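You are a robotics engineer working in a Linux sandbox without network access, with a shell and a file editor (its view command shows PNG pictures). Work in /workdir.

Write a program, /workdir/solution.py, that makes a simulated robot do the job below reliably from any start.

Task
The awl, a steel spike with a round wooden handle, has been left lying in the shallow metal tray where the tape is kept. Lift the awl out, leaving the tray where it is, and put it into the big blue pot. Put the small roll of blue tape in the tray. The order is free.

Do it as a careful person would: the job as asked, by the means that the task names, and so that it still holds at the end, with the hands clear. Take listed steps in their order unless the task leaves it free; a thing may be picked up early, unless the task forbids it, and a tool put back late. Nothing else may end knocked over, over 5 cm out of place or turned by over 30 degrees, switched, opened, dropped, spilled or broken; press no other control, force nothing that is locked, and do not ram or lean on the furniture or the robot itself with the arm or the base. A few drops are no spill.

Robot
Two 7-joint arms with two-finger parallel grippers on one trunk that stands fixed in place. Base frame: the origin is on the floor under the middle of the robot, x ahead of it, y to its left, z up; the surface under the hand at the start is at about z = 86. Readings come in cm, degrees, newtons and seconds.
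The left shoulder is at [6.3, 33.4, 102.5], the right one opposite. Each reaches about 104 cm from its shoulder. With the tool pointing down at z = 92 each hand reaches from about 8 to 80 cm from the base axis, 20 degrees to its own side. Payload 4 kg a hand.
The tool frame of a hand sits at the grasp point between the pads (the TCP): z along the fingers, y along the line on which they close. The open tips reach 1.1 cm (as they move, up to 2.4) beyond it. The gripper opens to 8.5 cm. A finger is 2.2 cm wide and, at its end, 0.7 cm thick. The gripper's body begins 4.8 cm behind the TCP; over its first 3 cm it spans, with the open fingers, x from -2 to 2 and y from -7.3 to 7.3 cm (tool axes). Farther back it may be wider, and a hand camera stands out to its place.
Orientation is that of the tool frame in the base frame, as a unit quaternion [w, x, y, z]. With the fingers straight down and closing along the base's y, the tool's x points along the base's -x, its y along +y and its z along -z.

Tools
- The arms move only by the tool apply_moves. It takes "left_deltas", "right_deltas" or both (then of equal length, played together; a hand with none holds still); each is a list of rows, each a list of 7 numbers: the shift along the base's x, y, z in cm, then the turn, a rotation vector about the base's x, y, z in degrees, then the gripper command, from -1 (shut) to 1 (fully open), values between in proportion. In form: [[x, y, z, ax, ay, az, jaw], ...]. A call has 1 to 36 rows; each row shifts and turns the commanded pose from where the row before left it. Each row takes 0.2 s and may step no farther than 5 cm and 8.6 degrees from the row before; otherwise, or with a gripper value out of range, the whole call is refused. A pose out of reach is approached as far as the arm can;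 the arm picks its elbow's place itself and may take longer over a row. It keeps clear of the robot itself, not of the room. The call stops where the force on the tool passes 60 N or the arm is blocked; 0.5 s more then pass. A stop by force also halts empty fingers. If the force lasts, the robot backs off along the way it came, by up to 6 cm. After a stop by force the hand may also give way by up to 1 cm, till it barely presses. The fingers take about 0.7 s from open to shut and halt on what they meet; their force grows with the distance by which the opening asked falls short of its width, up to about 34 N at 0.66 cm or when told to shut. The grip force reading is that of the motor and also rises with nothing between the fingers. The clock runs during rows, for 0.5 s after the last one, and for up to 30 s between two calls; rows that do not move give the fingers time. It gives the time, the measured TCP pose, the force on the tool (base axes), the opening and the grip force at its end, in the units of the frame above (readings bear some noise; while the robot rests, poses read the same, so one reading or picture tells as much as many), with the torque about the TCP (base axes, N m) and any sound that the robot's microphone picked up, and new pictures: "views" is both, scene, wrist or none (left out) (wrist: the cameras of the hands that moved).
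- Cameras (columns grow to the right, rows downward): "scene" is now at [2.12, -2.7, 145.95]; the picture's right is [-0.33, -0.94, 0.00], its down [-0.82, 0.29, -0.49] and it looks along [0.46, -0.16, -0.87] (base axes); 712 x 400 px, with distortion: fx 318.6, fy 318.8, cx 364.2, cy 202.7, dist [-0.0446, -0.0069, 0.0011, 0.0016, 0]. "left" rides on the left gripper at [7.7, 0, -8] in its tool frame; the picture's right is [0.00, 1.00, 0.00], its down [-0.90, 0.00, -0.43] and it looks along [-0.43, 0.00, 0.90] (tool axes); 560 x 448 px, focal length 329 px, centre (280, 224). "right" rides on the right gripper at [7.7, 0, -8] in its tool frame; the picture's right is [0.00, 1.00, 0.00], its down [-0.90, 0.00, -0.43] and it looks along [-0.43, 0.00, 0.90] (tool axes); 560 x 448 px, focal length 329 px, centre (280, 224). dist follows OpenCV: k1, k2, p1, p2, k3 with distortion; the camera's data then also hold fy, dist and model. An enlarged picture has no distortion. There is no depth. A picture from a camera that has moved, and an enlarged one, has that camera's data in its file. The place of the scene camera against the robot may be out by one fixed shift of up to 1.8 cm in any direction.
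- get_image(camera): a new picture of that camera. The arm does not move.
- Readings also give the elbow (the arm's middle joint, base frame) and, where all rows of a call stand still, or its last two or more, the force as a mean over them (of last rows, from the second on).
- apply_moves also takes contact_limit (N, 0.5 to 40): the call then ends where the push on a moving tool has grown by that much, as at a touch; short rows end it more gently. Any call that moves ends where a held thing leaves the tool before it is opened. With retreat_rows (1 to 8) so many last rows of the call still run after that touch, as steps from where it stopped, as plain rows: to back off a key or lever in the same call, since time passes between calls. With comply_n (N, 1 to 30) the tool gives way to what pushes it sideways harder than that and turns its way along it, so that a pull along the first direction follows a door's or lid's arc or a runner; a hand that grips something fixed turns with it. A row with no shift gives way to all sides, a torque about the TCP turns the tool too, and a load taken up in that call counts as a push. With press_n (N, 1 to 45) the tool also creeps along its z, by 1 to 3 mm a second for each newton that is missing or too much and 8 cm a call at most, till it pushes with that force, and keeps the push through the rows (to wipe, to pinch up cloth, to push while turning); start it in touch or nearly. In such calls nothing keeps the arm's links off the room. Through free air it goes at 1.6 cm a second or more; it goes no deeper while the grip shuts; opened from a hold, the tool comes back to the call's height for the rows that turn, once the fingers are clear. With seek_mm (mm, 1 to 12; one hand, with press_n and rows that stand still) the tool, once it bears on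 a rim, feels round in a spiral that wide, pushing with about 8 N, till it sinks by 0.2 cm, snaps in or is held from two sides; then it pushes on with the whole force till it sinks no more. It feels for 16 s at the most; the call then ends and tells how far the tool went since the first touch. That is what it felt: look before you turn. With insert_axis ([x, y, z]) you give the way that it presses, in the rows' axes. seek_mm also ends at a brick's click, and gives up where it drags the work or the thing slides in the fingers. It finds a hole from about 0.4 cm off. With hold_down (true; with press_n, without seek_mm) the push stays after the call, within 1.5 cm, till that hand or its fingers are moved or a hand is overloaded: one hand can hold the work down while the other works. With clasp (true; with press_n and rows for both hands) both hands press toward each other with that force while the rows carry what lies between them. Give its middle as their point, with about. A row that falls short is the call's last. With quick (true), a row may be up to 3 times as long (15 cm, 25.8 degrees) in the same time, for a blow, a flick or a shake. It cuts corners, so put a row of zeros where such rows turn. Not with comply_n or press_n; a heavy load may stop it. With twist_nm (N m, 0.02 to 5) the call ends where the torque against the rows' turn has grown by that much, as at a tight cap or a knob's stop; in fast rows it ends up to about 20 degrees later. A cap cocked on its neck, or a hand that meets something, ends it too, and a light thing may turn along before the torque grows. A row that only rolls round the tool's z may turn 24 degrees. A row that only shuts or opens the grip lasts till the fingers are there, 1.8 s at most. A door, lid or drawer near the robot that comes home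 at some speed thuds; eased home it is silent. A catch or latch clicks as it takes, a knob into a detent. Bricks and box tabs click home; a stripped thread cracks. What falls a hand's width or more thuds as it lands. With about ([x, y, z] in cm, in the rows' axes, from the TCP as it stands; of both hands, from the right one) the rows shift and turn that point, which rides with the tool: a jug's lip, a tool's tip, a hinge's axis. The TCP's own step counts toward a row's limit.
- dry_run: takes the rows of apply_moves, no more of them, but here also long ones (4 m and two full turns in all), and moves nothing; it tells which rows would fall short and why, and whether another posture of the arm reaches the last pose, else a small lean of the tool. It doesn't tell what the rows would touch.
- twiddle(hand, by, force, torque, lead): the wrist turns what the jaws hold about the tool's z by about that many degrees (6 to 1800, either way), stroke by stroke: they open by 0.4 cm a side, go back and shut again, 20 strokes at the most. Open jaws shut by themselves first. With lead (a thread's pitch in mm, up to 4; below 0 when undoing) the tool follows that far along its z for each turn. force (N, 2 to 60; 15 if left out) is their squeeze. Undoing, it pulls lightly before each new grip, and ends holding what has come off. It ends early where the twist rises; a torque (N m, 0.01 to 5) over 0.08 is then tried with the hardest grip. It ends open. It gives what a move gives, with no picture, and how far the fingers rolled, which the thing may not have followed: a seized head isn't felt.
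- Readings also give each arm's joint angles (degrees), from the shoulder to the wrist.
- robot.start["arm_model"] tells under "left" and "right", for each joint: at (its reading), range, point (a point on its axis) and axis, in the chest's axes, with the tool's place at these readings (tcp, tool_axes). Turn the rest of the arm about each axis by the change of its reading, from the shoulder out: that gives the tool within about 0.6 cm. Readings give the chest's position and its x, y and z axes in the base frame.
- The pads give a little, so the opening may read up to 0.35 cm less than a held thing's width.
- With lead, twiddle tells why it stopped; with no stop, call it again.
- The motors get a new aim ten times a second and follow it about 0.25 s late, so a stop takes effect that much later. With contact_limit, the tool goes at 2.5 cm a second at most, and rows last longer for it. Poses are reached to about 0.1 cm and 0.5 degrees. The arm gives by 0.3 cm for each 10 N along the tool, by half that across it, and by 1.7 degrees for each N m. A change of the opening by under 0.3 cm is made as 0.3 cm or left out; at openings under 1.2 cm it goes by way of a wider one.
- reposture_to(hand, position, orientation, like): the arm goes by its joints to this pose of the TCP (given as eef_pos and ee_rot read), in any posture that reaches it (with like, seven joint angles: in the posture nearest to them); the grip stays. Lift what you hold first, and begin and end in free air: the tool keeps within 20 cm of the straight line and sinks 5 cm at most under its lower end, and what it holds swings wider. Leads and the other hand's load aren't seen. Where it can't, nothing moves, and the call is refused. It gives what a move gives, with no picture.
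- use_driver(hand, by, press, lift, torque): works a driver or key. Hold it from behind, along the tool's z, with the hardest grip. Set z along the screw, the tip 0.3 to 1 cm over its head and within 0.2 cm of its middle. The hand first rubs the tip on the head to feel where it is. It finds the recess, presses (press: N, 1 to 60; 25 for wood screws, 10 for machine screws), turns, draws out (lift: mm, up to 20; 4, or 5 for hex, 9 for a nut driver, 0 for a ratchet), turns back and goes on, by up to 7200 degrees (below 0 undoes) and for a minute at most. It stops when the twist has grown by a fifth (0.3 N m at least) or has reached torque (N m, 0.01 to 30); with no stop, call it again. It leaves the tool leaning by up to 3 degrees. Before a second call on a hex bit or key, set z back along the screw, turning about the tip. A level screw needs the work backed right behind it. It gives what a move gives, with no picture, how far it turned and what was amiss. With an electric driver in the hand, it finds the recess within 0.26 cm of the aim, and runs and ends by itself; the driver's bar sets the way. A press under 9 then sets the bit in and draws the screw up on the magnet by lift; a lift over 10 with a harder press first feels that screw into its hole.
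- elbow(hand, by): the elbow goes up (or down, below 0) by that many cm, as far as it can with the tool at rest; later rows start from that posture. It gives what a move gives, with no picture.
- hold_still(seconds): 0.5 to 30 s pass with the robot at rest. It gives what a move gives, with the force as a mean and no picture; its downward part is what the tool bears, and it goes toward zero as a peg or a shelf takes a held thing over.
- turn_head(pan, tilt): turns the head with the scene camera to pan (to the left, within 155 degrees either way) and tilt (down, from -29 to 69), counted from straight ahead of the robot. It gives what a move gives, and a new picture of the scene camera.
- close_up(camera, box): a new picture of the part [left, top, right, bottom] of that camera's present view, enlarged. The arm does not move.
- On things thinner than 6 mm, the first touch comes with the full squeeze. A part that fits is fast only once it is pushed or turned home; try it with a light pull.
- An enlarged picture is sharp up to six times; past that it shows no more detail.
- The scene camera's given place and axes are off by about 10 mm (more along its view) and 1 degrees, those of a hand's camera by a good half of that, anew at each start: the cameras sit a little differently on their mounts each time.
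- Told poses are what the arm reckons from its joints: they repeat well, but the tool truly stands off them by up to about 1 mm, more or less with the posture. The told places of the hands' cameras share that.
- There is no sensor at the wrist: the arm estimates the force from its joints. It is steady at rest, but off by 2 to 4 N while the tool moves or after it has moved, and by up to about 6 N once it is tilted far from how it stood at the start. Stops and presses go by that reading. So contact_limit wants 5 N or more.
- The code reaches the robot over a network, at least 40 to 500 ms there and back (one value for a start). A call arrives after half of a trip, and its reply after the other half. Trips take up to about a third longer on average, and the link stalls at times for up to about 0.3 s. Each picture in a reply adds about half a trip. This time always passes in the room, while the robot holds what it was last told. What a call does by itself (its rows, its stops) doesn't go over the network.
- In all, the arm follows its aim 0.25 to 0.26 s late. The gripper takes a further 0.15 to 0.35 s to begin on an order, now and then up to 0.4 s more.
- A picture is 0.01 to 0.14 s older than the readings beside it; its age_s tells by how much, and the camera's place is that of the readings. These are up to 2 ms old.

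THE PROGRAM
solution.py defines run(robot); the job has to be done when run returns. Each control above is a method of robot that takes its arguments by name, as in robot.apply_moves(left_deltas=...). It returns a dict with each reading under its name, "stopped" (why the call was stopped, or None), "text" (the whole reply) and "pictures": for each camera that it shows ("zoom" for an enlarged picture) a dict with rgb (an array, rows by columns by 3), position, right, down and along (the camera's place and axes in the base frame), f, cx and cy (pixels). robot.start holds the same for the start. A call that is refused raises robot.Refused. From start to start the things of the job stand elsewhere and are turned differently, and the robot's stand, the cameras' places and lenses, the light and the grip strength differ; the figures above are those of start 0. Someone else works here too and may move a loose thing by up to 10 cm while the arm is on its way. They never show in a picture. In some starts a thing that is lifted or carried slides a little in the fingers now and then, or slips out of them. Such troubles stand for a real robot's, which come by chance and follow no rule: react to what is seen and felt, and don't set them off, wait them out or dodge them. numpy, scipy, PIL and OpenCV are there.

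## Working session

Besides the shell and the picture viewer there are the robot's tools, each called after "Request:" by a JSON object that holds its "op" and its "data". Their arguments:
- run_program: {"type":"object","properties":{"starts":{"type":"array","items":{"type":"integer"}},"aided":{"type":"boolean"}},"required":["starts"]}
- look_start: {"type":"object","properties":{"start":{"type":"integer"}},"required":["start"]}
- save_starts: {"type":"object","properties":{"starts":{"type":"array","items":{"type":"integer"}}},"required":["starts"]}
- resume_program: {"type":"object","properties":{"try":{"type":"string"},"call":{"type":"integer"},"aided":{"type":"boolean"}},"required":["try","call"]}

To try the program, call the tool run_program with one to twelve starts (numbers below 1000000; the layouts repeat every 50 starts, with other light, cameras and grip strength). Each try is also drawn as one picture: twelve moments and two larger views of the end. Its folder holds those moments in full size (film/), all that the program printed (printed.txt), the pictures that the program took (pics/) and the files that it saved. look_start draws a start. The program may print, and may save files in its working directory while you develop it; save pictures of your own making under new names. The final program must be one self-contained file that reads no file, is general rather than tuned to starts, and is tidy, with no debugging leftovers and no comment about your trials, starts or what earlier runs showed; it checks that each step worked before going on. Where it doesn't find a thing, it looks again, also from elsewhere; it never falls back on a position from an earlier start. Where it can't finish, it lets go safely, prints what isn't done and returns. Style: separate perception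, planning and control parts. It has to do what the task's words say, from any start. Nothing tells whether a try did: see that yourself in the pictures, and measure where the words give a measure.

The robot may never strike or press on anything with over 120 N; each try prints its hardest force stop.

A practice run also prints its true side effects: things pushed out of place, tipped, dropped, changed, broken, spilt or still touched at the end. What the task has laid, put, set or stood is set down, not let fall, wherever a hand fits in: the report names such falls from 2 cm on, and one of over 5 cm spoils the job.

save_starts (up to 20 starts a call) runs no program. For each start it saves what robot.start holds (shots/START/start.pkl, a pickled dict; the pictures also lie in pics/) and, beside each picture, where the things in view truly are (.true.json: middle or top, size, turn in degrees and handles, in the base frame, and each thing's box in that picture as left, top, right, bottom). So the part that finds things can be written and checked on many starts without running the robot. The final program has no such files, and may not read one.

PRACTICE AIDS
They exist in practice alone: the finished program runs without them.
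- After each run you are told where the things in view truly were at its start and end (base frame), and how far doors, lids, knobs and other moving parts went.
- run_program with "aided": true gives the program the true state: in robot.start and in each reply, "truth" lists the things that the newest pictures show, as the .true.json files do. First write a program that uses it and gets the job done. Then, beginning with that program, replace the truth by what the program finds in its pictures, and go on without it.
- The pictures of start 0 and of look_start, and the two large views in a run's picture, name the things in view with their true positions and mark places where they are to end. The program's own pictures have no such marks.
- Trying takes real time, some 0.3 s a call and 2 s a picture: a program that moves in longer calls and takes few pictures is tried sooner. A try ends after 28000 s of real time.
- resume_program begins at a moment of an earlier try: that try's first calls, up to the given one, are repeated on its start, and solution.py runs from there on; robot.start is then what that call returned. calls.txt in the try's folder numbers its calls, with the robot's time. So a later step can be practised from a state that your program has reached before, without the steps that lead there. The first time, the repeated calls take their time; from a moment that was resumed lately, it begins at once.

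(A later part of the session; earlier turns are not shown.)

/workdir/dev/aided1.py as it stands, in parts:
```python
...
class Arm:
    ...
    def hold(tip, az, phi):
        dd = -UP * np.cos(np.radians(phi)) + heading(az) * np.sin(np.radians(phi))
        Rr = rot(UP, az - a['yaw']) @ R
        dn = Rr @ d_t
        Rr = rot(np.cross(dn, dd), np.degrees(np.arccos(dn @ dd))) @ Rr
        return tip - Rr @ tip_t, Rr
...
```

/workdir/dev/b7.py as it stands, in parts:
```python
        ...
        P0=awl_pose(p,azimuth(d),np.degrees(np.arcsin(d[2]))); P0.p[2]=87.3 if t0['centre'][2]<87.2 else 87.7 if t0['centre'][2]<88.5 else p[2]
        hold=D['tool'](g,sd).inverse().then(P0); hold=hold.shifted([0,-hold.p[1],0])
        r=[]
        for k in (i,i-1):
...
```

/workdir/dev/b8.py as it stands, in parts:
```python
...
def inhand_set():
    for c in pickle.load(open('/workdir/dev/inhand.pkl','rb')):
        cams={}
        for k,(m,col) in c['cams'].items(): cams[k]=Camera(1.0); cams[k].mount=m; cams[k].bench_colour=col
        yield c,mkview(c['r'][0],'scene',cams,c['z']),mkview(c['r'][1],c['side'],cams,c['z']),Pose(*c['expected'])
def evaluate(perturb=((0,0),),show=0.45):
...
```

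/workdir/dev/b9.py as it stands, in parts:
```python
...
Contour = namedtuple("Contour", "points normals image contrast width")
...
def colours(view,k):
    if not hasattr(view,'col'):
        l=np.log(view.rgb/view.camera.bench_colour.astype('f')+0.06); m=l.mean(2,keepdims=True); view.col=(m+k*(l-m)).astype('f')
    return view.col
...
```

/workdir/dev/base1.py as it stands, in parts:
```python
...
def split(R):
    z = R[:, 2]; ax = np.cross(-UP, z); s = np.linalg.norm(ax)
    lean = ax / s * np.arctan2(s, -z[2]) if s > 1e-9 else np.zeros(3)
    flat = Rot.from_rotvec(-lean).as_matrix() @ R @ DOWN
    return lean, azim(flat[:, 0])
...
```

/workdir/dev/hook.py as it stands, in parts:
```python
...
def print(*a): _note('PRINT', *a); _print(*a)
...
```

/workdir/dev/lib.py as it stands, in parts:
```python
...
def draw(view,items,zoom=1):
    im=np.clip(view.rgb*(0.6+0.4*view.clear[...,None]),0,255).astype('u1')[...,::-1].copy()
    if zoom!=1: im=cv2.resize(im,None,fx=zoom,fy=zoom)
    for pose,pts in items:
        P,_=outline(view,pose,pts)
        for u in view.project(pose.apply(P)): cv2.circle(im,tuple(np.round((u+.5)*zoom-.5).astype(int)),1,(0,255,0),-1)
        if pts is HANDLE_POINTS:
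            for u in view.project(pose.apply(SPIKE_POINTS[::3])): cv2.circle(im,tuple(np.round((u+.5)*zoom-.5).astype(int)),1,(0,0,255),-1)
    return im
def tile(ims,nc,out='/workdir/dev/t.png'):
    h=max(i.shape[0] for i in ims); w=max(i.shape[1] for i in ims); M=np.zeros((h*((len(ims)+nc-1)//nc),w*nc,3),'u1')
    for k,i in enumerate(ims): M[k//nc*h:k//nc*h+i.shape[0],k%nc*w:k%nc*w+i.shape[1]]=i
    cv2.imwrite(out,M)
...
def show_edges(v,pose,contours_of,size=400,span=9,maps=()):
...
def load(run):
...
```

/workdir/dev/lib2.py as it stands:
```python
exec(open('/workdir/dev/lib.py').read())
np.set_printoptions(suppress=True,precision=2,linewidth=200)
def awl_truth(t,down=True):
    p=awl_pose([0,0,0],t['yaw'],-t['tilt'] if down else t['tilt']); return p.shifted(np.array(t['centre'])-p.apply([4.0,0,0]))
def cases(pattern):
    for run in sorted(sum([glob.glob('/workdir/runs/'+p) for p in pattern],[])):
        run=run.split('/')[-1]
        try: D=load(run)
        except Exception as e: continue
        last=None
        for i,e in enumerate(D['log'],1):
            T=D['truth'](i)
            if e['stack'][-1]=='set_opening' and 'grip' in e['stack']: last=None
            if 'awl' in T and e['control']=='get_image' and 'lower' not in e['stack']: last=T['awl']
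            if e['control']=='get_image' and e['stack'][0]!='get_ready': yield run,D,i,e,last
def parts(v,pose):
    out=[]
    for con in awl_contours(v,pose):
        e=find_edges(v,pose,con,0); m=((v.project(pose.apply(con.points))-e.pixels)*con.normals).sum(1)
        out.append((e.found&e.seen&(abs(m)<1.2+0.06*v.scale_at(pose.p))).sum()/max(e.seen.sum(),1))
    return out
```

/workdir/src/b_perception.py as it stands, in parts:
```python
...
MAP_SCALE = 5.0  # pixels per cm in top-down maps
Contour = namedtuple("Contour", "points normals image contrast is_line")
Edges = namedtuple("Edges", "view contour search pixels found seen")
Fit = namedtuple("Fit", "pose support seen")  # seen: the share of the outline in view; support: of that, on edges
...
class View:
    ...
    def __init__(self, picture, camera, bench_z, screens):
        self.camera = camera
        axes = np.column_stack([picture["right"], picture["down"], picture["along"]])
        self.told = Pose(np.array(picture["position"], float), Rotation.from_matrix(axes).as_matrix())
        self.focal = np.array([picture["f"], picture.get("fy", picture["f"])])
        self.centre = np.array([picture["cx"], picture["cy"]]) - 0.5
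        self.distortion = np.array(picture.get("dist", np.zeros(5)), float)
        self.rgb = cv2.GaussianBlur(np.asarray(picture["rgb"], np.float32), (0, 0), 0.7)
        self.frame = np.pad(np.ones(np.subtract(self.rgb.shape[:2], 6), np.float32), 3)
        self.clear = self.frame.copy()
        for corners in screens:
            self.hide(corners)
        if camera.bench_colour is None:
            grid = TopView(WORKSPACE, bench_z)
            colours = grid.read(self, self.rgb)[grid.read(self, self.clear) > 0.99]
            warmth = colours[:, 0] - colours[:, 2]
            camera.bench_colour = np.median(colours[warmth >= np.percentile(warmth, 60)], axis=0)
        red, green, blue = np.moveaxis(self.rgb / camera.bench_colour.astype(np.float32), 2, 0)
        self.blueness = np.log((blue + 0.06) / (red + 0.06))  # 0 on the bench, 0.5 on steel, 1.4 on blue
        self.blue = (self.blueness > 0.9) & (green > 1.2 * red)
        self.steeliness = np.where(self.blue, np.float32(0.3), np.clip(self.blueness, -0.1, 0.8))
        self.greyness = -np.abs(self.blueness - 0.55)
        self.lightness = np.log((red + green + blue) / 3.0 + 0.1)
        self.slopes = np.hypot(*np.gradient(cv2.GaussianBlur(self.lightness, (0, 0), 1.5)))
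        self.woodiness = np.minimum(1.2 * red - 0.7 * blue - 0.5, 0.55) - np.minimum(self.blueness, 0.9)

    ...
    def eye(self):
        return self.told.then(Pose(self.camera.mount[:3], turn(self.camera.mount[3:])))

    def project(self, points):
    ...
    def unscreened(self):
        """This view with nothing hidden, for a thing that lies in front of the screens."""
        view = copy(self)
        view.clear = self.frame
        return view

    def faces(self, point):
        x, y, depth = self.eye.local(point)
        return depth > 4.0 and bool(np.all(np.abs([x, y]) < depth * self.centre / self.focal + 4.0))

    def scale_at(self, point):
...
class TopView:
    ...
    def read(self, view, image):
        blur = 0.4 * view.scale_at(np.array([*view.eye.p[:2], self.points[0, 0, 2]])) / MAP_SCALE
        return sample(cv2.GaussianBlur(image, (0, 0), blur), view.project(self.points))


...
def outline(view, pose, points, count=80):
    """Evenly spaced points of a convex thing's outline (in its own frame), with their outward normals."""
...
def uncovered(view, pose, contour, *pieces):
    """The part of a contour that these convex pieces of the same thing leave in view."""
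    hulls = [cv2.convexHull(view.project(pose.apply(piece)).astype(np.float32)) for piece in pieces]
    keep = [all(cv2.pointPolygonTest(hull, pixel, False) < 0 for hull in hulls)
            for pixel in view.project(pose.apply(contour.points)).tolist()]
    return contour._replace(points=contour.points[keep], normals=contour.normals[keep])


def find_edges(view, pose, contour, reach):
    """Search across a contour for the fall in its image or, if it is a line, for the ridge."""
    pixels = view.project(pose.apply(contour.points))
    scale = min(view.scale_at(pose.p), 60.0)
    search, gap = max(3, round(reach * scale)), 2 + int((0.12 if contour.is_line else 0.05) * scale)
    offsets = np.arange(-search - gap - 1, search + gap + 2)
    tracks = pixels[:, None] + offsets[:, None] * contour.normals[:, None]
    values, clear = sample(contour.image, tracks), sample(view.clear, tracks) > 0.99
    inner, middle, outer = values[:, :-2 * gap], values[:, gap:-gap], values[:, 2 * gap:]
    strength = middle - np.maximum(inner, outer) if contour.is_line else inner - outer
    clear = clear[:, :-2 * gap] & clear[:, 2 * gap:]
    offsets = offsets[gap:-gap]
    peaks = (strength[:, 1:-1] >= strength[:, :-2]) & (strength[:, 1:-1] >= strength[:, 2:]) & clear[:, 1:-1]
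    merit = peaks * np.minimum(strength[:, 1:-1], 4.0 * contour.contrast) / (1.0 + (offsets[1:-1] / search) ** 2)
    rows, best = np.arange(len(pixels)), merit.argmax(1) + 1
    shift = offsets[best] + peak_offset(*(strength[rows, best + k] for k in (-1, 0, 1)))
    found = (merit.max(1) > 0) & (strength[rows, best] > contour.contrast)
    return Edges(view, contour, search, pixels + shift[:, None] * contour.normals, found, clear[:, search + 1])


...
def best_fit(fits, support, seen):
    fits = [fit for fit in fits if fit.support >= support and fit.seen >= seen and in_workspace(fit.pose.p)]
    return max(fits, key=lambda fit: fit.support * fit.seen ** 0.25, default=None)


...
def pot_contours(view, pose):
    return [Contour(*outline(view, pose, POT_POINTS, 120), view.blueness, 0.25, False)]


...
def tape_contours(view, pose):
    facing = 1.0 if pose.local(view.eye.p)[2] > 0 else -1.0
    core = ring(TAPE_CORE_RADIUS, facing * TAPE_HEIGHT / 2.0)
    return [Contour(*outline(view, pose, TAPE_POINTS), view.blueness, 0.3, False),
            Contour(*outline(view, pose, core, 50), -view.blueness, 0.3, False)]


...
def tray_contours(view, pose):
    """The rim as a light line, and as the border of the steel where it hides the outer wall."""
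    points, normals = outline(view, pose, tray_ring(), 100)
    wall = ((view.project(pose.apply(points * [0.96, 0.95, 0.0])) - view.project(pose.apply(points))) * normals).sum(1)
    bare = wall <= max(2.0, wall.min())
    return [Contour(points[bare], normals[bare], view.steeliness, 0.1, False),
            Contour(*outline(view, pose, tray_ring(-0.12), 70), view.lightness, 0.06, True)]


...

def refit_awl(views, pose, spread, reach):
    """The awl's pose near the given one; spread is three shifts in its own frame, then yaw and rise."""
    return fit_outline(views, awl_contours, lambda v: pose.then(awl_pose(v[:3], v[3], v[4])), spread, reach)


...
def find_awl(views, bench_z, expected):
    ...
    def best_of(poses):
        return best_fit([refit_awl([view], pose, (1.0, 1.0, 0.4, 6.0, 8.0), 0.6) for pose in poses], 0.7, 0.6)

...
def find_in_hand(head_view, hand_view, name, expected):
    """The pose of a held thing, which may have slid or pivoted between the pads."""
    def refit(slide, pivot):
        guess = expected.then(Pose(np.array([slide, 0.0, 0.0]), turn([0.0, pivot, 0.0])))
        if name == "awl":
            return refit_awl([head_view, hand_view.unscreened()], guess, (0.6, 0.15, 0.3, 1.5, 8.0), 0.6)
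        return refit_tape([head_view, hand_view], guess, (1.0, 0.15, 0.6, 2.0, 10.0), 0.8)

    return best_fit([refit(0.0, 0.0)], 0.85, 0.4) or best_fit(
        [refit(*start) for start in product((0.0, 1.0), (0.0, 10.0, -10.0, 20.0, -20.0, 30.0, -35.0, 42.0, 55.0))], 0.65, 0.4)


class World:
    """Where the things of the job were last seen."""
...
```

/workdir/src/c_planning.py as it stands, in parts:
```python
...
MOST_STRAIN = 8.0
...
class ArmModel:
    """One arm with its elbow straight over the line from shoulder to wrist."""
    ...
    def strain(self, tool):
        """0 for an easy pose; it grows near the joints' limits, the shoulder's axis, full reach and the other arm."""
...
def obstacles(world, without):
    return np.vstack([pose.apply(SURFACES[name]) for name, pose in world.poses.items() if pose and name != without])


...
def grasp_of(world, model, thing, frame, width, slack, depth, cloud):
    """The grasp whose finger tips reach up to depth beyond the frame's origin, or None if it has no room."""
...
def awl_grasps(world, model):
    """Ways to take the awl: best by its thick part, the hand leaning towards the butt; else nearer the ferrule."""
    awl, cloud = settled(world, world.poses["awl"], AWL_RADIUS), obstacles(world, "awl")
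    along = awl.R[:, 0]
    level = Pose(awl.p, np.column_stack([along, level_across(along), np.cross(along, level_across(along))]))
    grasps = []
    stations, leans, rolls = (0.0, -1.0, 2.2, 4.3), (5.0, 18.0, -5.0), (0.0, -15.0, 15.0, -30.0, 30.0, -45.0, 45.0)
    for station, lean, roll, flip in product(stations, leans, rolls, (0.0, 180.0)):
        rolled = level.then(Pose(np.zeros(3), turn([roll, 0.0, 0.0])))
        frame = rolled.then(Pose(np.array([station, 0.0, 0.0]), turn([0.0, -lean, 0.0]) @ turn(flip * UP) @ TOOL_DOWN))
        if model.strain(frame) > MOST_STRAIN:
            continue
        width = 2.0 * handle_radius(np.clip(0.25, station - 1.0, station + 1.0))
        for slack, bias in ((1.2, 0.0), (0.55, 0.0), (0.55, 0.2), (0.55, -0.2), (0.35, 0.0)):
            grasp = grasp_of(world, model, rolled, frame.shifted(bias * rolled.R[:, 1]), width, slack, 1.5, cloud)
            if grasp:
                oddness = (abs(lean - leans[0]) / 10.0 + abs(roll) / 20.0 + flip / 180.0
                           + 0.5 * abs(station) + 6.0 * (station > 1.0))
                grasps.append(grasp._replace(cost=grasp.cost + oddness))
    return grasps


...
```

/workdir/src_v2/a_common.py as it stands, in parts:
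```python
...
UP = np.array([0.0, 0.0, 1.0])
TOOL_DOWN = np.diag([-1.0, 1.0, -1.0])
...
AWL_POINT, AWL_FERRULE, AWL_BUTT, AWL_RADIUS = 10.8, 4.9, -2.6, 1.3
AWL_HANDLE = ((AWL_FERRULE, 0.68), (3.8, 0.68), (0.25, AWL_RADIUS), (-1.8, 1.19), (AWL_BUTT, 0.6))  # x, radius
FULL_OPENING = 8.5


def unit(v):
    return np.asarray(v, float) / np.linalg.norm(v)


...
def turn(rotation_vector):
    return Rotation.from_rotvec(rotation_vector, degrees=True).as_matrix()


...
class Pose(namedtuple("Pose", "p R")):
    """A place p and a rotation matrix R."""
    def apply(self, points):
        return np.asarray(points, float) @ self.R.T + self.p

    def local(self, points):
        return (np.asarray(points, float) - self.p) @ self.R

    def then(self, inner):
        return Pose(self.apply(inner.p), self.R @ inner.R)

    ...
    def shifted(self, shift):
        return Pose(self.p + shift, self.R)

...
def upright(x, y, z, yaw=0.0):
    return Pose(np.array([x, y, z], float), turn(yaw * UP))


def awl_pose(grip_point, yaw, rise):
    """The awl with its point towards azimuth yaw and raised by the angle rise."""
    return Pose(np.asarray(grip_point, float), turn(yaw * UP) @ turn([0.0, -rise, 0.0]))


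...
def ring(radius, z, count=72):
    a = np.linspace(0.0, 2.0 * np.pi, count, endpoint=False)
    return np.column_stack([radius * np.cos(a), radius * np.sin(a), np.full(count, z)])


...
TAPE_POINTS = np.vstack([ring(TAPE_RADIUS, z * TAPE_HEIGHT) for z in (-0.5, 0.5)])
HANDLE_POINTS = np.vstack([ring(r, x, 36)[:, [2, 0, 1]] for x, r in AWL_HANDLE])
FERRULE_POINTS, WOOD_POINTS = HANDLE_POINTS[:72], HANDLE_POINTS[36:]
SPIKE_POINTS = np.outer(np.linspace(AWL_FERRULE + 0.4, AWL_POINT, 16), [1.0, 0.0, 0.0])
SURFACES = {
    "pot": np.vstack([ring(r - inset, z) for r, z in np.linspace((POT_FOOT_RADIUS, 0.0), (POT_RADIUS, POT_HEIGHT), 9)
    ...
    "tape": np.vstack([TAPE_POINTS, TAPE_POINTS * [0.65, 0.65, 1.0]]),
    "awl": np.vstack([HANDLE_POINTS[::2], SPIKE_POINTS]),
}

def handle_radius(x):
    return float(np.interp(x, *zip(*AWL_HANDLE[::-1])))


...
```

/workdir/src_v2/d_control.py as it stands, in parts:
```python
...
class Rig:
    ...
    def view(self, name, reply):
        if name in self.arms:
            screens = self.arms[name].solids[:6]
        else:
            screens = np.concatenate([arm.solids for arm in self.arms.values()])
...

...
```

```bash
cd /workdir && cat > dev/b10.py <<'EOF'
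exec(open('/workdir/dev/b9.py').read().split("if __name__=='__main__':\n  for")[0])
CONE=np.vstack([ring(r,x,24)[:,[2,0,1]] for x,r in ((AWL_FERRULE,0.2),(8.0,0.16),(AWL_POINT,0.03))])
def variant2(line,sides,polar,free,contrast=0.2,k=2.0):
    def awl_contours(view, pose):
        along = np.diff(view.project(pose.apply(SPIKE_POINTS[[0, -1]])), axis=0)[0] + 1e-6
        across = np.tile(unit([along[1], -along[0]]), (len(SPIKE_POINTS), 1))
        col=colours(view,k); out=[]
        wood = uncovered(view, pose, Contour(*outline(view, pose, WOOD_POINTS, 64), view.woodiness,0.15, 0), FERRULE_POINTS)
        ferrule = uncovered(view, pose, Contour(*outline(view, pose, FERRULE_POINTS, 20), view.woodiness,0.15, 0), WOOD_POINTS)
        if polar: out+=[wood,ferrule]
        if free: out+=[c._replace(image=col,contrast=contrast) for c in (wood,ferrule)]
        if line: out.append(uncovered(view,pose,Contour(SPIKE_POINTS, across, view.greyness, 0.06, 0.25), FERRULE_POINTS, WOOD_POINTS))
        if sides: out.append(uncovered(view,pose,Contour(*outline(view,pose,CONE,sides),col,contrast,0), FERRULE_POINTS, WOOD_POINTS))
        return [contour for contour in out if len(contour.points)]
    return awl_contours
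def make_fih(early,least,penalty,pivots,slides=(0.0,1.0)):
    def find_in_hand(head_view, hand_view, name, expected):
        def refit(slide, pivot):
            guess = expected.then(Pose(np.array([slide, 0.0, 0.0]), turn([0.0, pivot, 0.0])))
            return refit_awl([head_view, hand_view.unscreened()], guess, (0.6, 0.15, 0.3, 1.5, 8.0), 0.6)
        return best_fit([refit(0.0, 0.0)], early, 0.4) or best_fit([refit(*start) for start in product(slides, pivots)], least, 0.4)
    return find_in_hand
if __name__=='__main__':
  for a in ((1,0,1,1),(0,40,1,1),(1,40,1,1),(0,80,1,1),(0,40,1,0)):
    print(a); awl_contours=variant2(*a); find_in_hand=make_fih(0.88,0.6,0,range(-40,61,10)); evaluate()
EOF
OMP_NUM_THREADS=1 python3 dev/b10.py
```

```text
(1, 0, 1, 1)
   012_start55 76 0 0 err 0.84 ('s0.89', array([ 0., 10.,  0.]), array([-0.07, -0.04, -0.17])) prior err 0.24
   012_start59 58 0 0 err 0.46 ('s0.80', array([ 0., -7., -1.]), array([ 0.02,  0.01, -0.43])) prior err 0.42
   012_start59 75 0 0 err 1.03 ('s0.81', array([ -0., -30.,   0.]), array([ 0.1 , -0.1 , -0.36])) prior err 0.83
   012_start59 115 0 0 err 0.69 ('s0.83', array([-0., 11., -0.]), array([ 0.28, -0.03, -0.2 ])) prior err 0.62
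n 59 err pct50/90/max [0.17 0.34 1.03] bad 4 support pct 0/10/50 [0.74 0.84 0.92] 0.2s each
(0, 40, 1, 1)
   011_start22 63 0 0 err 0.86 ('s0.80', array([ 2., 35.,  4.]), array([-0.21, -0.16,  0.01])) prior err 2.07
   012_start59 115 0 0 err 1.04 ('s0.84', array([-0., 14., -1.]), array([ 0.24, -0.02, -0.32])) prior err 0.62
n 59 err pct50/90/max [0.17 0.31 1.04] bad 2 support pct 0/10/50 [0.8  0.86 0.93] 0.2s each
(1, 40, 1, 1)
   011_start22 63 0 0 err 0.86 ('s0.80', array([ 2., 35.,  4.]), array([-0.22, -0.17,  0.02])) prior err 2.07
   012_start59 58 0 0 err 0.56 ('s0.81', array([ 0., -8., -0.]), array([ 0.05,  0.01, -0.37])) prior err 0.42
   012_start59 75 0 0 err 1.04 ('s0.79', array([ -0., -30.,   0.]), array([ 0.12, -0.1 , -0.34])) prior err 0.83
   012_start59 115 0 0 err 1.20 ('s0.84', array([-0., 16., -0.]), array([ 0.23, -0.03, -0.36])) prior err 0.62
n 59 err pct50/90/max [0.17 0.33 1.2 ] bad 4 support pct 0/10/50 [0.79 0.86 0.93] 0.3s each
(0, 80, 1, 1)
   011_start22 63 0 0 err 0.87 ('s0.82', array([ 2., 35.,  4.]), array([-0.24, -0.17,  0.05])) prior err 2.07
   012_start59 58 0 0 err 3.62 ('s0.79', array([ 1., 49.,  1.]), array([ 0.71,  0.01, -0.66])) prior err 0.42
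   012_start59 75 0 0 err 0.80 ('s0.85', array([  0., -26.,  -0.]), array([-0.23, -0.05, -0.82])) prior err 0.83
   012_start59 115 0 0 err 0.98 ('s0.86', array([-0., 13., -1.]), array([ 0.25, -0.01, -0.29])) prior err 0.62
n 59 err pct50/90/max [0.16 0.36 3.62] bad 4 support pct 0/10/50 [0.79 0.86 0.94] 0.3s each
(0, 40, 1, 0)
   011_start22 57 0 0 err 0.88 ('s0.71', array([ 1., 35.,  4.]), array([-0.33, -0.18,  0.07])) prior err 2.05
   011_start22 63 0 0 err 0.68 ('s0.70', array([ 0., 21.,  1.]), array([ 0.18, -0.15, -0.14])) prior err 2.07
   012_start55 58 0 0 err 0.84 ('s0.76', array([ 0., 10.,  1.]), array([-0.  , -0.06, -0.19])) prior err 0.31
   012_start59 58 0 0 err 1.38 ('s0.82', array([-0.,  8., -0.]), array([-0.14, -0.02, -0.97])) prior err 0.42
   012_start59 64 0 0 err 1.73 ('s0.81', array([ 0., 11.,  0.]), array([-0.17, -0.08, -1.13])) prior err 0.37
   012_start59 75 0 0 err 0.52 ('s0.80', array([  0., -22.,  -0.]), array([-0.06, -0.04, -0.76])) prior err 0.83
n 59 err pct50/90/max [0.19 0.42 1.73] bad 6 support pct 0/10/50 [0.7  0.81 0.92] 0.2s each
```

```bash
cd /workdir && cat > dev/b11.py <<'EOF'
exec(open('/workdir/dev/b10.py').read().split("if __name__=='__main__':\n  for")[0])
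def only(which,spread,pivots=range(-40,61,10)):
    def find_in_hand(head_view, hand_view, name, expected):
        views=[hand_view.unscreened()] if which=='hand' else [head_view]
        def refit(slide, pivot):
            return refit_awl(views, expected.then(Pose(np.array([slide, 0.0, 0.0]), turn([0.0, pivot, 0.0]))), spread, 0.6)
        return best_fit([refit(*start) for start in product((0,1), pivots)], 0.5, 0.3)
    return find_in_hand
for a in ((0,40,1,1),(0,40,0,1)):
    print(a); awl_contours=variant2(*a); find_in_hand=only('hand',(0.6,0.15,0.3,1.5,8.0)); evaluate(show=0.7)
EOF
OMP_NUM_THREADS=1 python3 dev/b11.py
cat > dev/b12.py <<'EOF'
exec(open('/workdir/dev/b10.py').read().split("if __name__=='__main__':\n  for")[0])
awl_contours=variant2(0,40,0,1); ims=[]
for c,head,hand,exp in inhand_set():
    if (c['run'][4:],c['i']) in (('start59',115),('start22',63),('start59',75)):
        # pose through the true centre, pivoting about the expected grip
        T=np.array(c['truth']['centre']); d=exp.local(T); P=exp.then(Pose(np.zeros(3),turn([0,-np.degrees(np.arctan2(d[2],d[0])),0]))); print(d,c['truth'])
        ims+=show_edges(head,P,awl_contours,size=520,span=9)+[cv2.resize(show_edges(hand.unscreened(),P,awl_contours,size=720,span=3)[0],(520,520))]
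tile(ims[0::2]+ims[1::2],3)
EOF
python3 dev/b12.py
```

```text
(0, 40, 1, 1)
   011_start22 63 0 0 err 0.86 ('s0.80', array([ 2., 35.,  4.]), array([-0.21, -0.16,  0.01])) prior err 2.07
   012_start59 115 0 0 err 1.04 ('s0.84', array([-0., 14., -1.]), array([ 0.24, -0.02, -0.32])) prior err 0.62
n 59 err pct50/90/max [0.16 0.3  1.04] bad 2 support pct 0/10/50 [0.8  0.86 0.93] 0.6s each
(0, 40, 0, 1)
   011_start22 57 0 0 err 1.50 ('s0.75', array([ 0., 45.,  0.]), array([ 0.16, -0.02, -0.35])) prior err 2.05
   011_start22 63 0 0 err 1.00 ('s0.80', array([ 0., 38.,  1.]), array([ 0.24,  0.05, -0.38])) prior err 2.07
   012_start59 115 0 0 err 1.23 ('s0.97', array([-0., 16., -1.]), array([ 0.24, -0.03, -0.34])) prior err 0.62
n 59 err pct50/90/max [0.15 0.45 1.5 ] bad 3 support pct 0/10/50 [0.75 0.89 0.96] 0.4s each
[ 3.76  0.48 -2.  ] {'name': 'awl', 'centre': [48.8, -38.6, 105.3], 'size': [13.6, 2.6, 2.6], 'yaw': -89.0, 'tilt': 79, 'foot_top_z': [99.0, 111.7]}
[ 4.15 -0.03  0.82] {'name': 'awl', 'centre': [38.4, -22.1, 106.0], 'size': [13.6, 2.6, 2.6], 'yaw': 75.0, 'tilt': 72, 'foot_top_z': [100.4, 111.6]}
[ 4.52 -0.09 -0.32] {'name': 'awl', 'centre': [38.3, -23.8, 104.9], 'size': [13.6, 2.6, 2.6], 'yaw': 89.0, 'tilt': 75, 'foot_top_z': [98.4, 111.5]}
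```

View /workdir/dev/t.png

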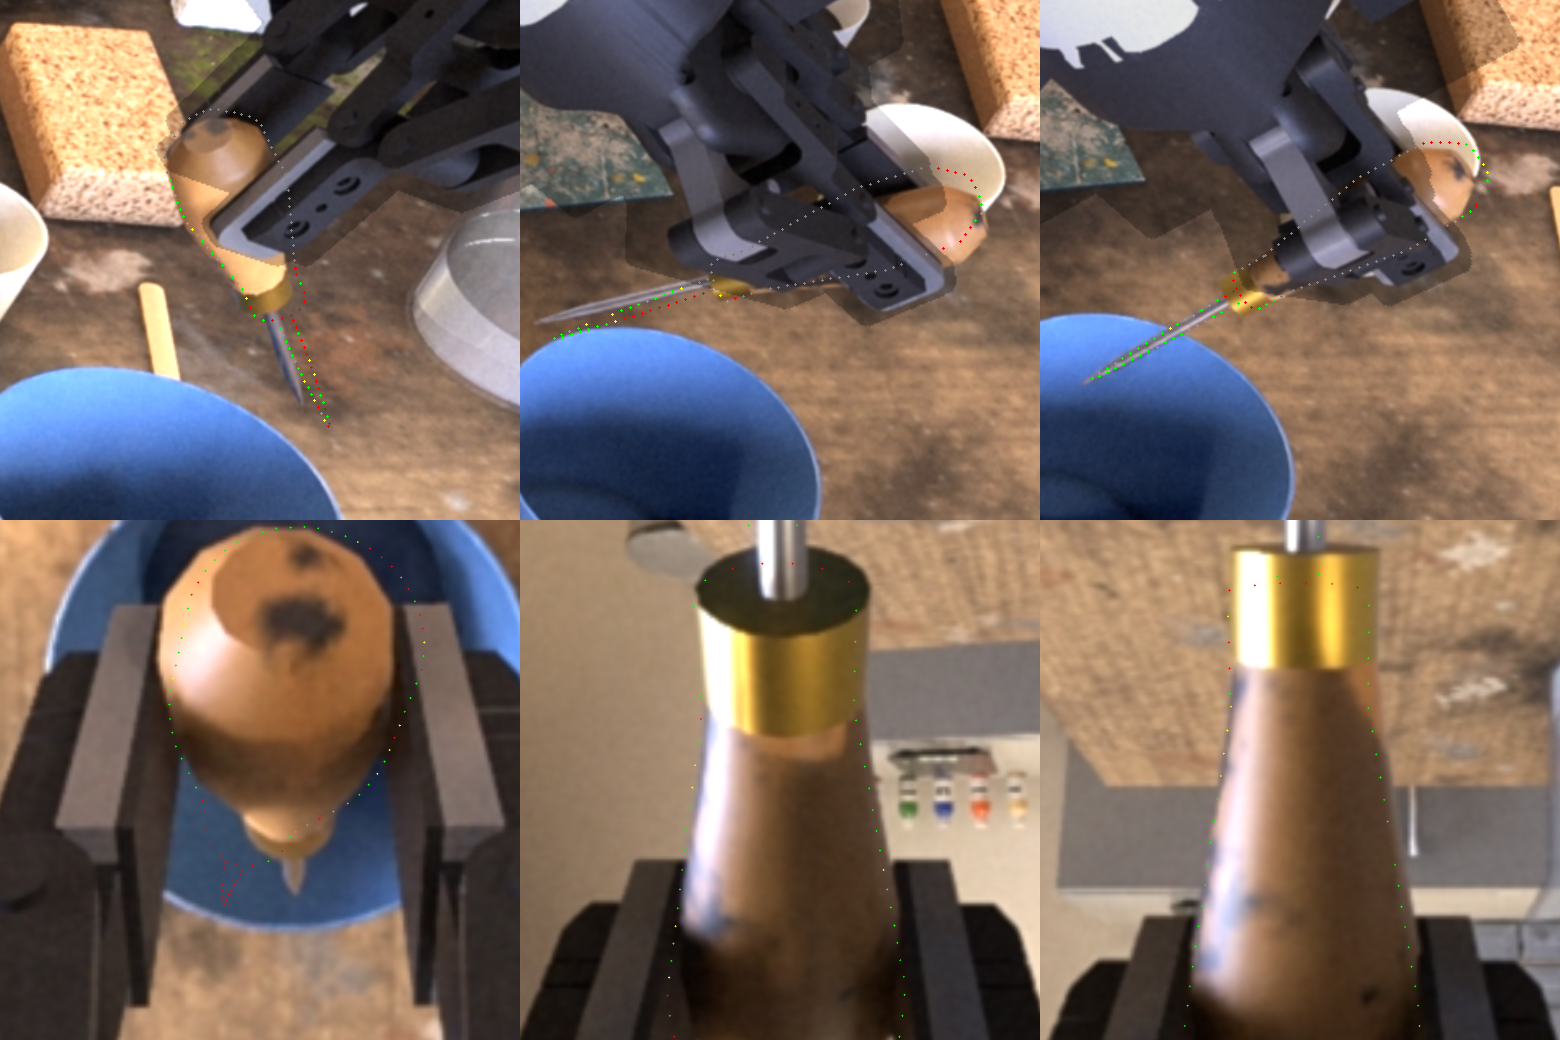

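```bash
cd /workdir && cat > dev/b13.py <<'EOF'
exec(open('/workdir/dev/b8.py').read())
n=0
for c,head,hand,exp in inhand_set():
    n+=head.faces(exp.p)
    if c['i'] in (36,115) and c['run'][-2:] in ('10','59','29'): print(c['run'],head.centre,head.focal,head.clear.shape,head.project(exp.p),head.faces(exp.p))
print(n)
EOF
python3 dev/b13.py
```

```text
010_start10 [100.6 199.2] [965.5 965.5] (398, 712) [360.2  168.19] False
011_start29 [-144.4  322.9] [1114.4 1114.4] (398, 712) [362.39 167.4 ] False
012_start59 [-181.4  245.1] [1037.3 1037.3] (398, 712) [381.82 163.38] False
3
```

```bash
cd /workdir && python3 - <<'EOF'
p='src/b_perception.py'; s=open(p).read()
s=s.replace('''        x, y, depth = self.eye.local(point)
        return depth > 4.0 and bool(np.all(np.abs([x, y]) < depth * self.centre / self.focal + 4.0))
''','''        """Whether a point lies in the picture or within 4 cm of it."""
        local, half = self.eye.local(point), np.array(self.clear.shape[::-1]) / 2.0
        middle, reach = local[2] * (half - self.centre) / self.focal, local[2] * half / self.focal
        return local[2] > 4.0 and bool(np.all(np.abs(local[:2] - middle) < reach + 4.0))
''')
open(p,'w').write(s)
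p='dev/b7.py'; s=open(p).read()
s=s.replace("hold=hold.shifted([0,-hold.p[1],0])\n","hold=hold.shifted([0,-hold.p[1],0]); ax=unit(hold.R[:,0]*[1,0,1]); ay=np.array([0,np.sign(hold.R[1,1]),0.]); hold=Pose(hold.p,np.column_stack([ax,ay,np.cross(ax,ay)]))\n")
open(p,'w').write(s)
EOF
python3 dev/b7.py; python3 dev/b13.py | tail -1; OMP_NUM_THREADS=1 python3 dev/b8.py x;  OMP_NUM_THREADS=1 python3 dev/b10.py
```

```text
59
59
   012_start59 75 0 0 err 0.72 ('s0.65', array([ -0., -27.,   0.]), array([ 0.14, -0.03, -0.42])) prior err 0.83
n 59 err pct50/90/max [0.21 0.27 0.72] bad 1 support pct 0/10/50 [0.65 0.79 0.9 ] 0.3s each
(1, 0, 1, 1)
   012_start59 75 0 0 err 1.04 ('s0.79', array([ -0., -30.,   0.]), array([ 0.12, -0.08, -0.35])) prior err 0.83
n 59 err pct50/90/max [0.19 0.25 1.04] bad 1 support pct 0/10/50 [0.79 0.84 0.91] 0.5s each
(0, 40, 1, 1)
n 59 err pct50/90/max [0.19 0.23 0.29] bad 0 support pct 0/10/50 [0.81 0.86 0.91] 0.5s each
(1, 40, 1, 1)
n 59 err pct50/90/max [0.19 0.23 0.3 ] bad 0 support pct 0/10/50 [0.81 0.86 0.91] 0.6s each
(0, 80, 1, 1)
n 59 err pct50/90/max [0.19 0.23 0.28] bad 0 support pct 0/10/50 [0.77 0.87 0.91] 0.5s each
(0, 40, 1, 0)
n 59 err pct50/90/max [0.2  0.25 0.3 ] bad 0 support pct 0/10/50 [0.74 0.83 0.91] 0.5s each
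```

```bash
cd /workdir && cat > dev/b14.py <<'EOF'
exec(open('/workdir/dev/b10.py').read().split("if __name__=='__main__':\n  for")[0])
import functools
R=[r for r in pickle.load(open('/workdir/dev/fp.pkl','rb')) if r[2]!='scene']
T=[r for r in R if r[3] and r[4]>0.66]; F=sorted([r for r in R if not r[3]],key=lambda r:-r[4])[:70]
ld=functools.lru_cache(2)(load); V={}
for r in sorted(T+F): V[r[0],r[1]]=V.get((r[0],r[1])) or ld(r[0])['view'](r[1])
for a in ((1,0,1,0),(0,40,1,0),(0,40,1,1),(1,40,1,1),(1,0,1,1)):
    awl_contours=variant2(*a)
    st=[refit_awl([V[r[0],r[1]]],Pose(*r[7]).shifted([.2,.2,0]),(1.0, 1.0, 0.4, 6.0, 8.0), 0.6).support for r in T]
    sf=[refit_awl([V[r[0],r[1]]],Pose(*r[7]),(1.0, 1.0, 0.4, 6.0, 8.0), 0.6).support for r in F]
    print(a,'true',np.sort(st)[:6],np.median(st).round(2),'false',np.sort(sf)[::-1][:6],[F[k][:2] for k in np.argsort(sf)[::-1][:3]])
for a in ((1,0,1,0),(0,40,1,0),(0,40,1,1)):
    print(a); awl_contours=variant2(*a); find_in_hand=make_fih(0.88,0.6,0,range(-40,61,10)); evaluate(((0.7,-22),(-0.5,12)),0.5)
EOF
OMP_NUM_THREADS=1 timeout 570 python3 dev/b14.py
```

```text
(1, 0, 1, 0) true [0.46 0.74 0.77 0.8  0.81 0.82] 0.93 false [0.82 0.78 0.74 0.68 0.67 0.63] [('011_start27', 27), ('009_start12', 27), ('009_start14', 27)]
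(0, 40, 1, 0) true [0.56 0.69 0.72 0.75 0.76 0.78] 0.93 false [0.79 0.74 0.69 0.68 0.68 0.67] [('011_start27', 27), ('009_start14', 27), ('009_start12', 27)]
(0, 40, 1, 1) true [0.74 0.74 0.77 0.81 0.83 0.84] 0.95 false [0.7  0.7  0.69 0.69 0.68 0.67] [('009_start10', 46), ('011_start27', 27), ('009_start16', 27)]
(1, 40, 1, 1) true [0.79 0.79 0.79 0.8  0.84 0.84] 0.95 false [0.71 0.7  0.7  0.69 0.69 0.68] [('009_start10', 46), ('011_start27', 27), ('009_start16', 27)]
(1, 0, 1, 1) true [0.74 0.76 0.77 0.81 0.82 0.83] 0.95 false [0.68 0.66 0.66 0.63 0.63 0.62] [('011_start27', 107), ('011_start27', 27), ('009_start10', 67)]
(1, 0, 1, 0)
n 118 err pct50/90/max [0.2  0.25 0.32] bad 0 support pct 0/10/50 [0.68 0.8  0.91] 0.6s each
(0, 40, 1, 0)
n 118 err pct50/90/max [0.2  0.25 0.32] bad 0 support pct 0/10/50 [0.71 0.81 0.9 ] 0.8s each
(0, 40, 1, 1)
n 118 err pct50/90/max [0.18 0.23 0.42] bad 0 support pct 0/10/50 [0.78 0.85 0.92] 1.2s each
```

```bash
cd /workdir && python3 - <<'EOF'
p='src/a_common.py'; s=open(p).read()
s=s.replace('''AWL_HANDLE = ((AWL_FERRULE, 0.68), (3.8, 0.68), (0.25, AWL_RADIUS), (-1.8, 1.19), (AWL_BUTT, 0.6))  # x, radius
''','''AWL_HANDLE = ((AWL_FERRULE, 0.68), (3.8, 0.68), (0.25, AWL_RADIUS), (-1.8, 1.19), (AWL_BUTT, 0.6))  # x, radius
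AWL_SPIKE = ((AWL_POINT, 0.03), (8.0, 0.16), (AWL_FERRULE + 0.01, 0.2))
''')
s=s.replace('''HANDLE_POINTS = np.vstack([ring(r, x, 36)[:, [2, 0, 1]] for x, r in AWL_HANDLE])
FERRULE_POINTS, WOOD_POINTS = HANDLE_POINTS[:72], HANDLE_POINTS[36:]
SPIKE_POINTS = np.outer(np.linspace(AWL_FERRULE + 0.4, AWL_POINT, 16), [1.0, 0.0, 0.0])
''','''HANDLE_POINTS, WOOD_POINTS, FERRULE_POINTS, SPIKE_POINTS = (
    np.vstack([ring(r, x, 36)[:, [2, 0, 1]] for x, r in profile])
    for profile in (AWL_HANDLE, AWL_HANDLE[1:], AWL_HANDLE[:2], AWL_SPIKE))
SPIKE_AXIS = np.outer(np.linspace(AWL_FERRULE + 0.4, AWL_POINT, 16), [1.0, 0.0, 0.0])
''')
s=s.replace('np.vstack([HANDLE_POINTS[::2], SPIKE_POINTS])','np.vstack([HANDLE_POINTS[::2], SPIKE_AXIS])')
s=s.replace('''def handle_radius(x):
    return float(np.interp(x, *zip(*AWL_HANDLE[::-1])))
''','''def awl_width(x):
    """The width of the awl between pads that are centred x along it."""
    return 2.0 * float(np.interp(np.clip(0.25, x - 1.0, x + 1.0), *zip(*(AWL_SPIKE + AWL_HANDLE)[::-1])))
''')
open(p,'w').write(s)

p='src/b_perception.py'; s=open(p).read()
s=s.replace('''Contour = namedtuple("Contour", "points normals image contrast is_line")
''','''Contour = namedtuple("Contour", "points normals image contrast line", defaults=[0.0])  # line: its half width, if it is one
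''')
s=s.replace('''        red, green, blue = np.moveaxis(self.rgb / camera.bench_colour.astype(np.float32), 2, 0)
''','''        balanced = self.rgb / camera.bench_colour.astype(np.float32)
        red, green, blue = np.moveaxis(balanced, 2, 0)
        logs = np.log(balanced + 0.06)
        self.colours = 2.0 * logs - logs.mean(2, keepdims=True)  # hue counts double
''')
s=s.replace('''np.log((blue + 0.06) / (red + 0.06))''','''logs[..., 2] - logs[..., 0]''')
s=s.replace('''    """Search across a contour for the fall in its image or, if it is a line, for the ridge."""
''','''    """Search across a contour for the fall in its image (in a colour image: any change) or for a line's ridge."""
    def fall(a, b):
        return np.linalg.norm(a - b, axis=2) if a.ndim == 3 else a - b

''')
s=s.replace("int((0.12 if contour.is_line else 0.05) * scale)","int((contour.line or 0.05) * scale)")
s=s.replace("strength = middle - np.maximum(inner, outer) if contour.is_line else inner - outer","strength = fall(middle, np.maximum(inner, outer)) if contour.line else fall(inner, outer)")
s=s.replace(", 0.25, False)",", 0.25)").replace(", 0.3, False)",", 0.3)").replace(", 0.1, False)",", 0.1)").replace("view.lightness, 0.06, True)","view.lightness, 0.06, 0.12)")
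a=s.index('def awl_contours('); b=s.index('def refit_awl(')
s=s[:a]+'''def awl_contours(view, pose):
    """The borders of the awl's parts as changes of colour, the handle's also as that of wood, the spike as a line."""
    def border(piece, count, *others):
        return uncovered(view, pose, Contour(*outline(view, pose, piece, count), view.colours, 0.2), *others)

    along = np.diff(view.project(pose.apply(SPIKE_AXIS[[0, -1]])), axis=0)[0] + 1e-6
    across = np.tile(unit([along[1], -along[0]]), (len(SPIKE_AXIS), 1))
    handle = [border(WOOD_POINTS, 64, FERRULE_POINTS), border(FERRULE_POINTS, 20, WOOD_POINTS)]
    spike = [border(SPIKE_POINTS, 40, FERRULE_POINTS, WOOD_POINTS),
             uncovered(view, pose, Contour(SPIKE_AXIS, across, view.greyness, 0.06, 0.25), FERRULE_POINTS, WOOD_POINTS)]
    wood = [contour._replace(image=view.woodiness, contrast=0.15) for contour in handle]
    return [contour for contour in handle + spike + wood if len(contour.points)]


'''+s[b:]
s=s.replace("for pose in poses], 0.7, 0.6)","for pose in poses], 0.73, 0.6)")
s=s.replace('''    return best_fit([refit(0.0, 0.0)], 0.85, 0.4) or best_fit(
        [refit(*start) for start in product((0.0, 1.0), (0.0, 10.0, -10.0, 20.0, -20.0, 30.0, -35.0, 42.0, 55.0))], 0.65, 0.4)
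''','''    unchanged = best_fit([refit(0.0, 0.0)], 0.88, 0.4)
    return unchanged or best_fit([refit(*start) for start in product((0.0, 1.0), range(-40, 61, 10))], 0.7, 0.4)
''')
open(p,'w').write(s)
p='src/c_planning.py'; s=open(p).read()
s=s.replace("        width = 2.0 * handle_radius(np.clip(0.25, station - 1.0, station + 1.0))\n","        width = awl_width(station)\n")
open(p,'w').write(s)
p='dev/lib.py'; s=open(p).read(); s=s.replace('SPIKE_POINTS[::3]','SPIKE_AXIS[::3]'); open(p,'w').write(s)
EOF
grep -n "False\|is_line" src/b_perception.py; OMP_NUM_THREADS=1 python3 dev/b8.py x
cat > dev/b15.py <<'EOF'
exec(open('/workdir/dev/lib2.py').read())
D=load('010_start10'); m=ArmModel(D['start'],'right')
def grasps(world,stations,leans,rolls):
    awl, cloud = world.poses['awl'], obstacles(world, "awl"); out=[]
    for station, lean, roll, flip in product(stations, leans, rolls, (0.0, 180.0)):
        rolled = awl.then(Pose(np.zeros(3), turn([roll, 0.0, 0.0])))
        frame = rolled.then(Pose(np.array([station, 0.0, 0.0]), turn([0.0, -lean, 0.0]) @ turn(flip * UP) @ TOOL_DOWN))
        if m.strain(frame) > MOST_STRAIN: continue
        g=grasp_of(world, m, rolled, frame, awl_width(station), 0.45, 1.5, cloud)
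        if g: out.append((station,lean,roll))
    return sorted(set(out))
pts=np.vstack([HANDLE_POINTS,SPIKE_AXIS])
for ang in range(0,181,15):
  for gap in (0.05,1.5):
    # awl at angle ang to the outward radial, pushed in until it touches the pot
    for d in np.arange(20,3,-0.05):
        awl=awl_pose([40+d,-30,87.3],ang,-6)
        if np.linalg.norm(awl.apply(pts)[:,:2]-[40,-30],axis=1).min()<5.2+gap: break
    w=World(86.0); w.poses.update(pot=upright(40,-30,86),tray=upright(39,5,86,90),awl=awl)
    G=grasps(w,(0.0,-1.0,2.2,4.3,6.3),(5,18,-5,-20,35,-35),(0,-15,15,-30,30,-45,45))
    old=[g for g in G if g[0]<5 and g[1] in (5,18,-5)]
    print(ang,gap,'%.1f'%d,len(old),len(G),G[:5] if not old else '')
EOF
python3 dev/b15.py
```

```text
194:    order = cv2.convexHull(pixels.astype(np.float32), returnPoints=False)[:, 0]
209:    keep = [all(cv2.pointPolygonTest(hull, pixel, False) < 0 for hull in hulls)
497:            return False
n 59 err pct50/90/max [0.19 0.23 0.3 ] bad 0 support pct 0/10/50 [0.76 0.86 0.91] 0.5s each
0 0.05 7.8 19 30 
0 1.5 9.3 25 36 
15 0.05 7.9 17 28 
15 1.5 9.3 22 33 
30 0.05 7.7 12 18 
30 1.5 9.1 19 30 
45 0.05 7.3 7 11 
45 1.5 8.8 12 22 
60 0.05 7.0 4 8 
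60 1.5 8.5 8 15 
75 0.05 6.6 1 3 
75 1.5 8.1 4 8 
90 0.05 6.5 0 1 [(6.3, -5, 0)]
90 1.5 7.9 1 2 
105 0.05 6.5 0 0 []
105 1.5 8.0 1 2 
120 0.05 6.8 0 0 []
120 1.5 8.5 2 6 
135 0.05 8.2 5 9 
135 1.5 9.9 10 15 
150 0.05 10.4 14 19 
150 1.5 13.3 23 29 
165 0.05 14.8 29 36 
165 1.5 16.4 31 41 
180 0.05 15.9 31 41 
180 1.5 17.4 31 42 
```

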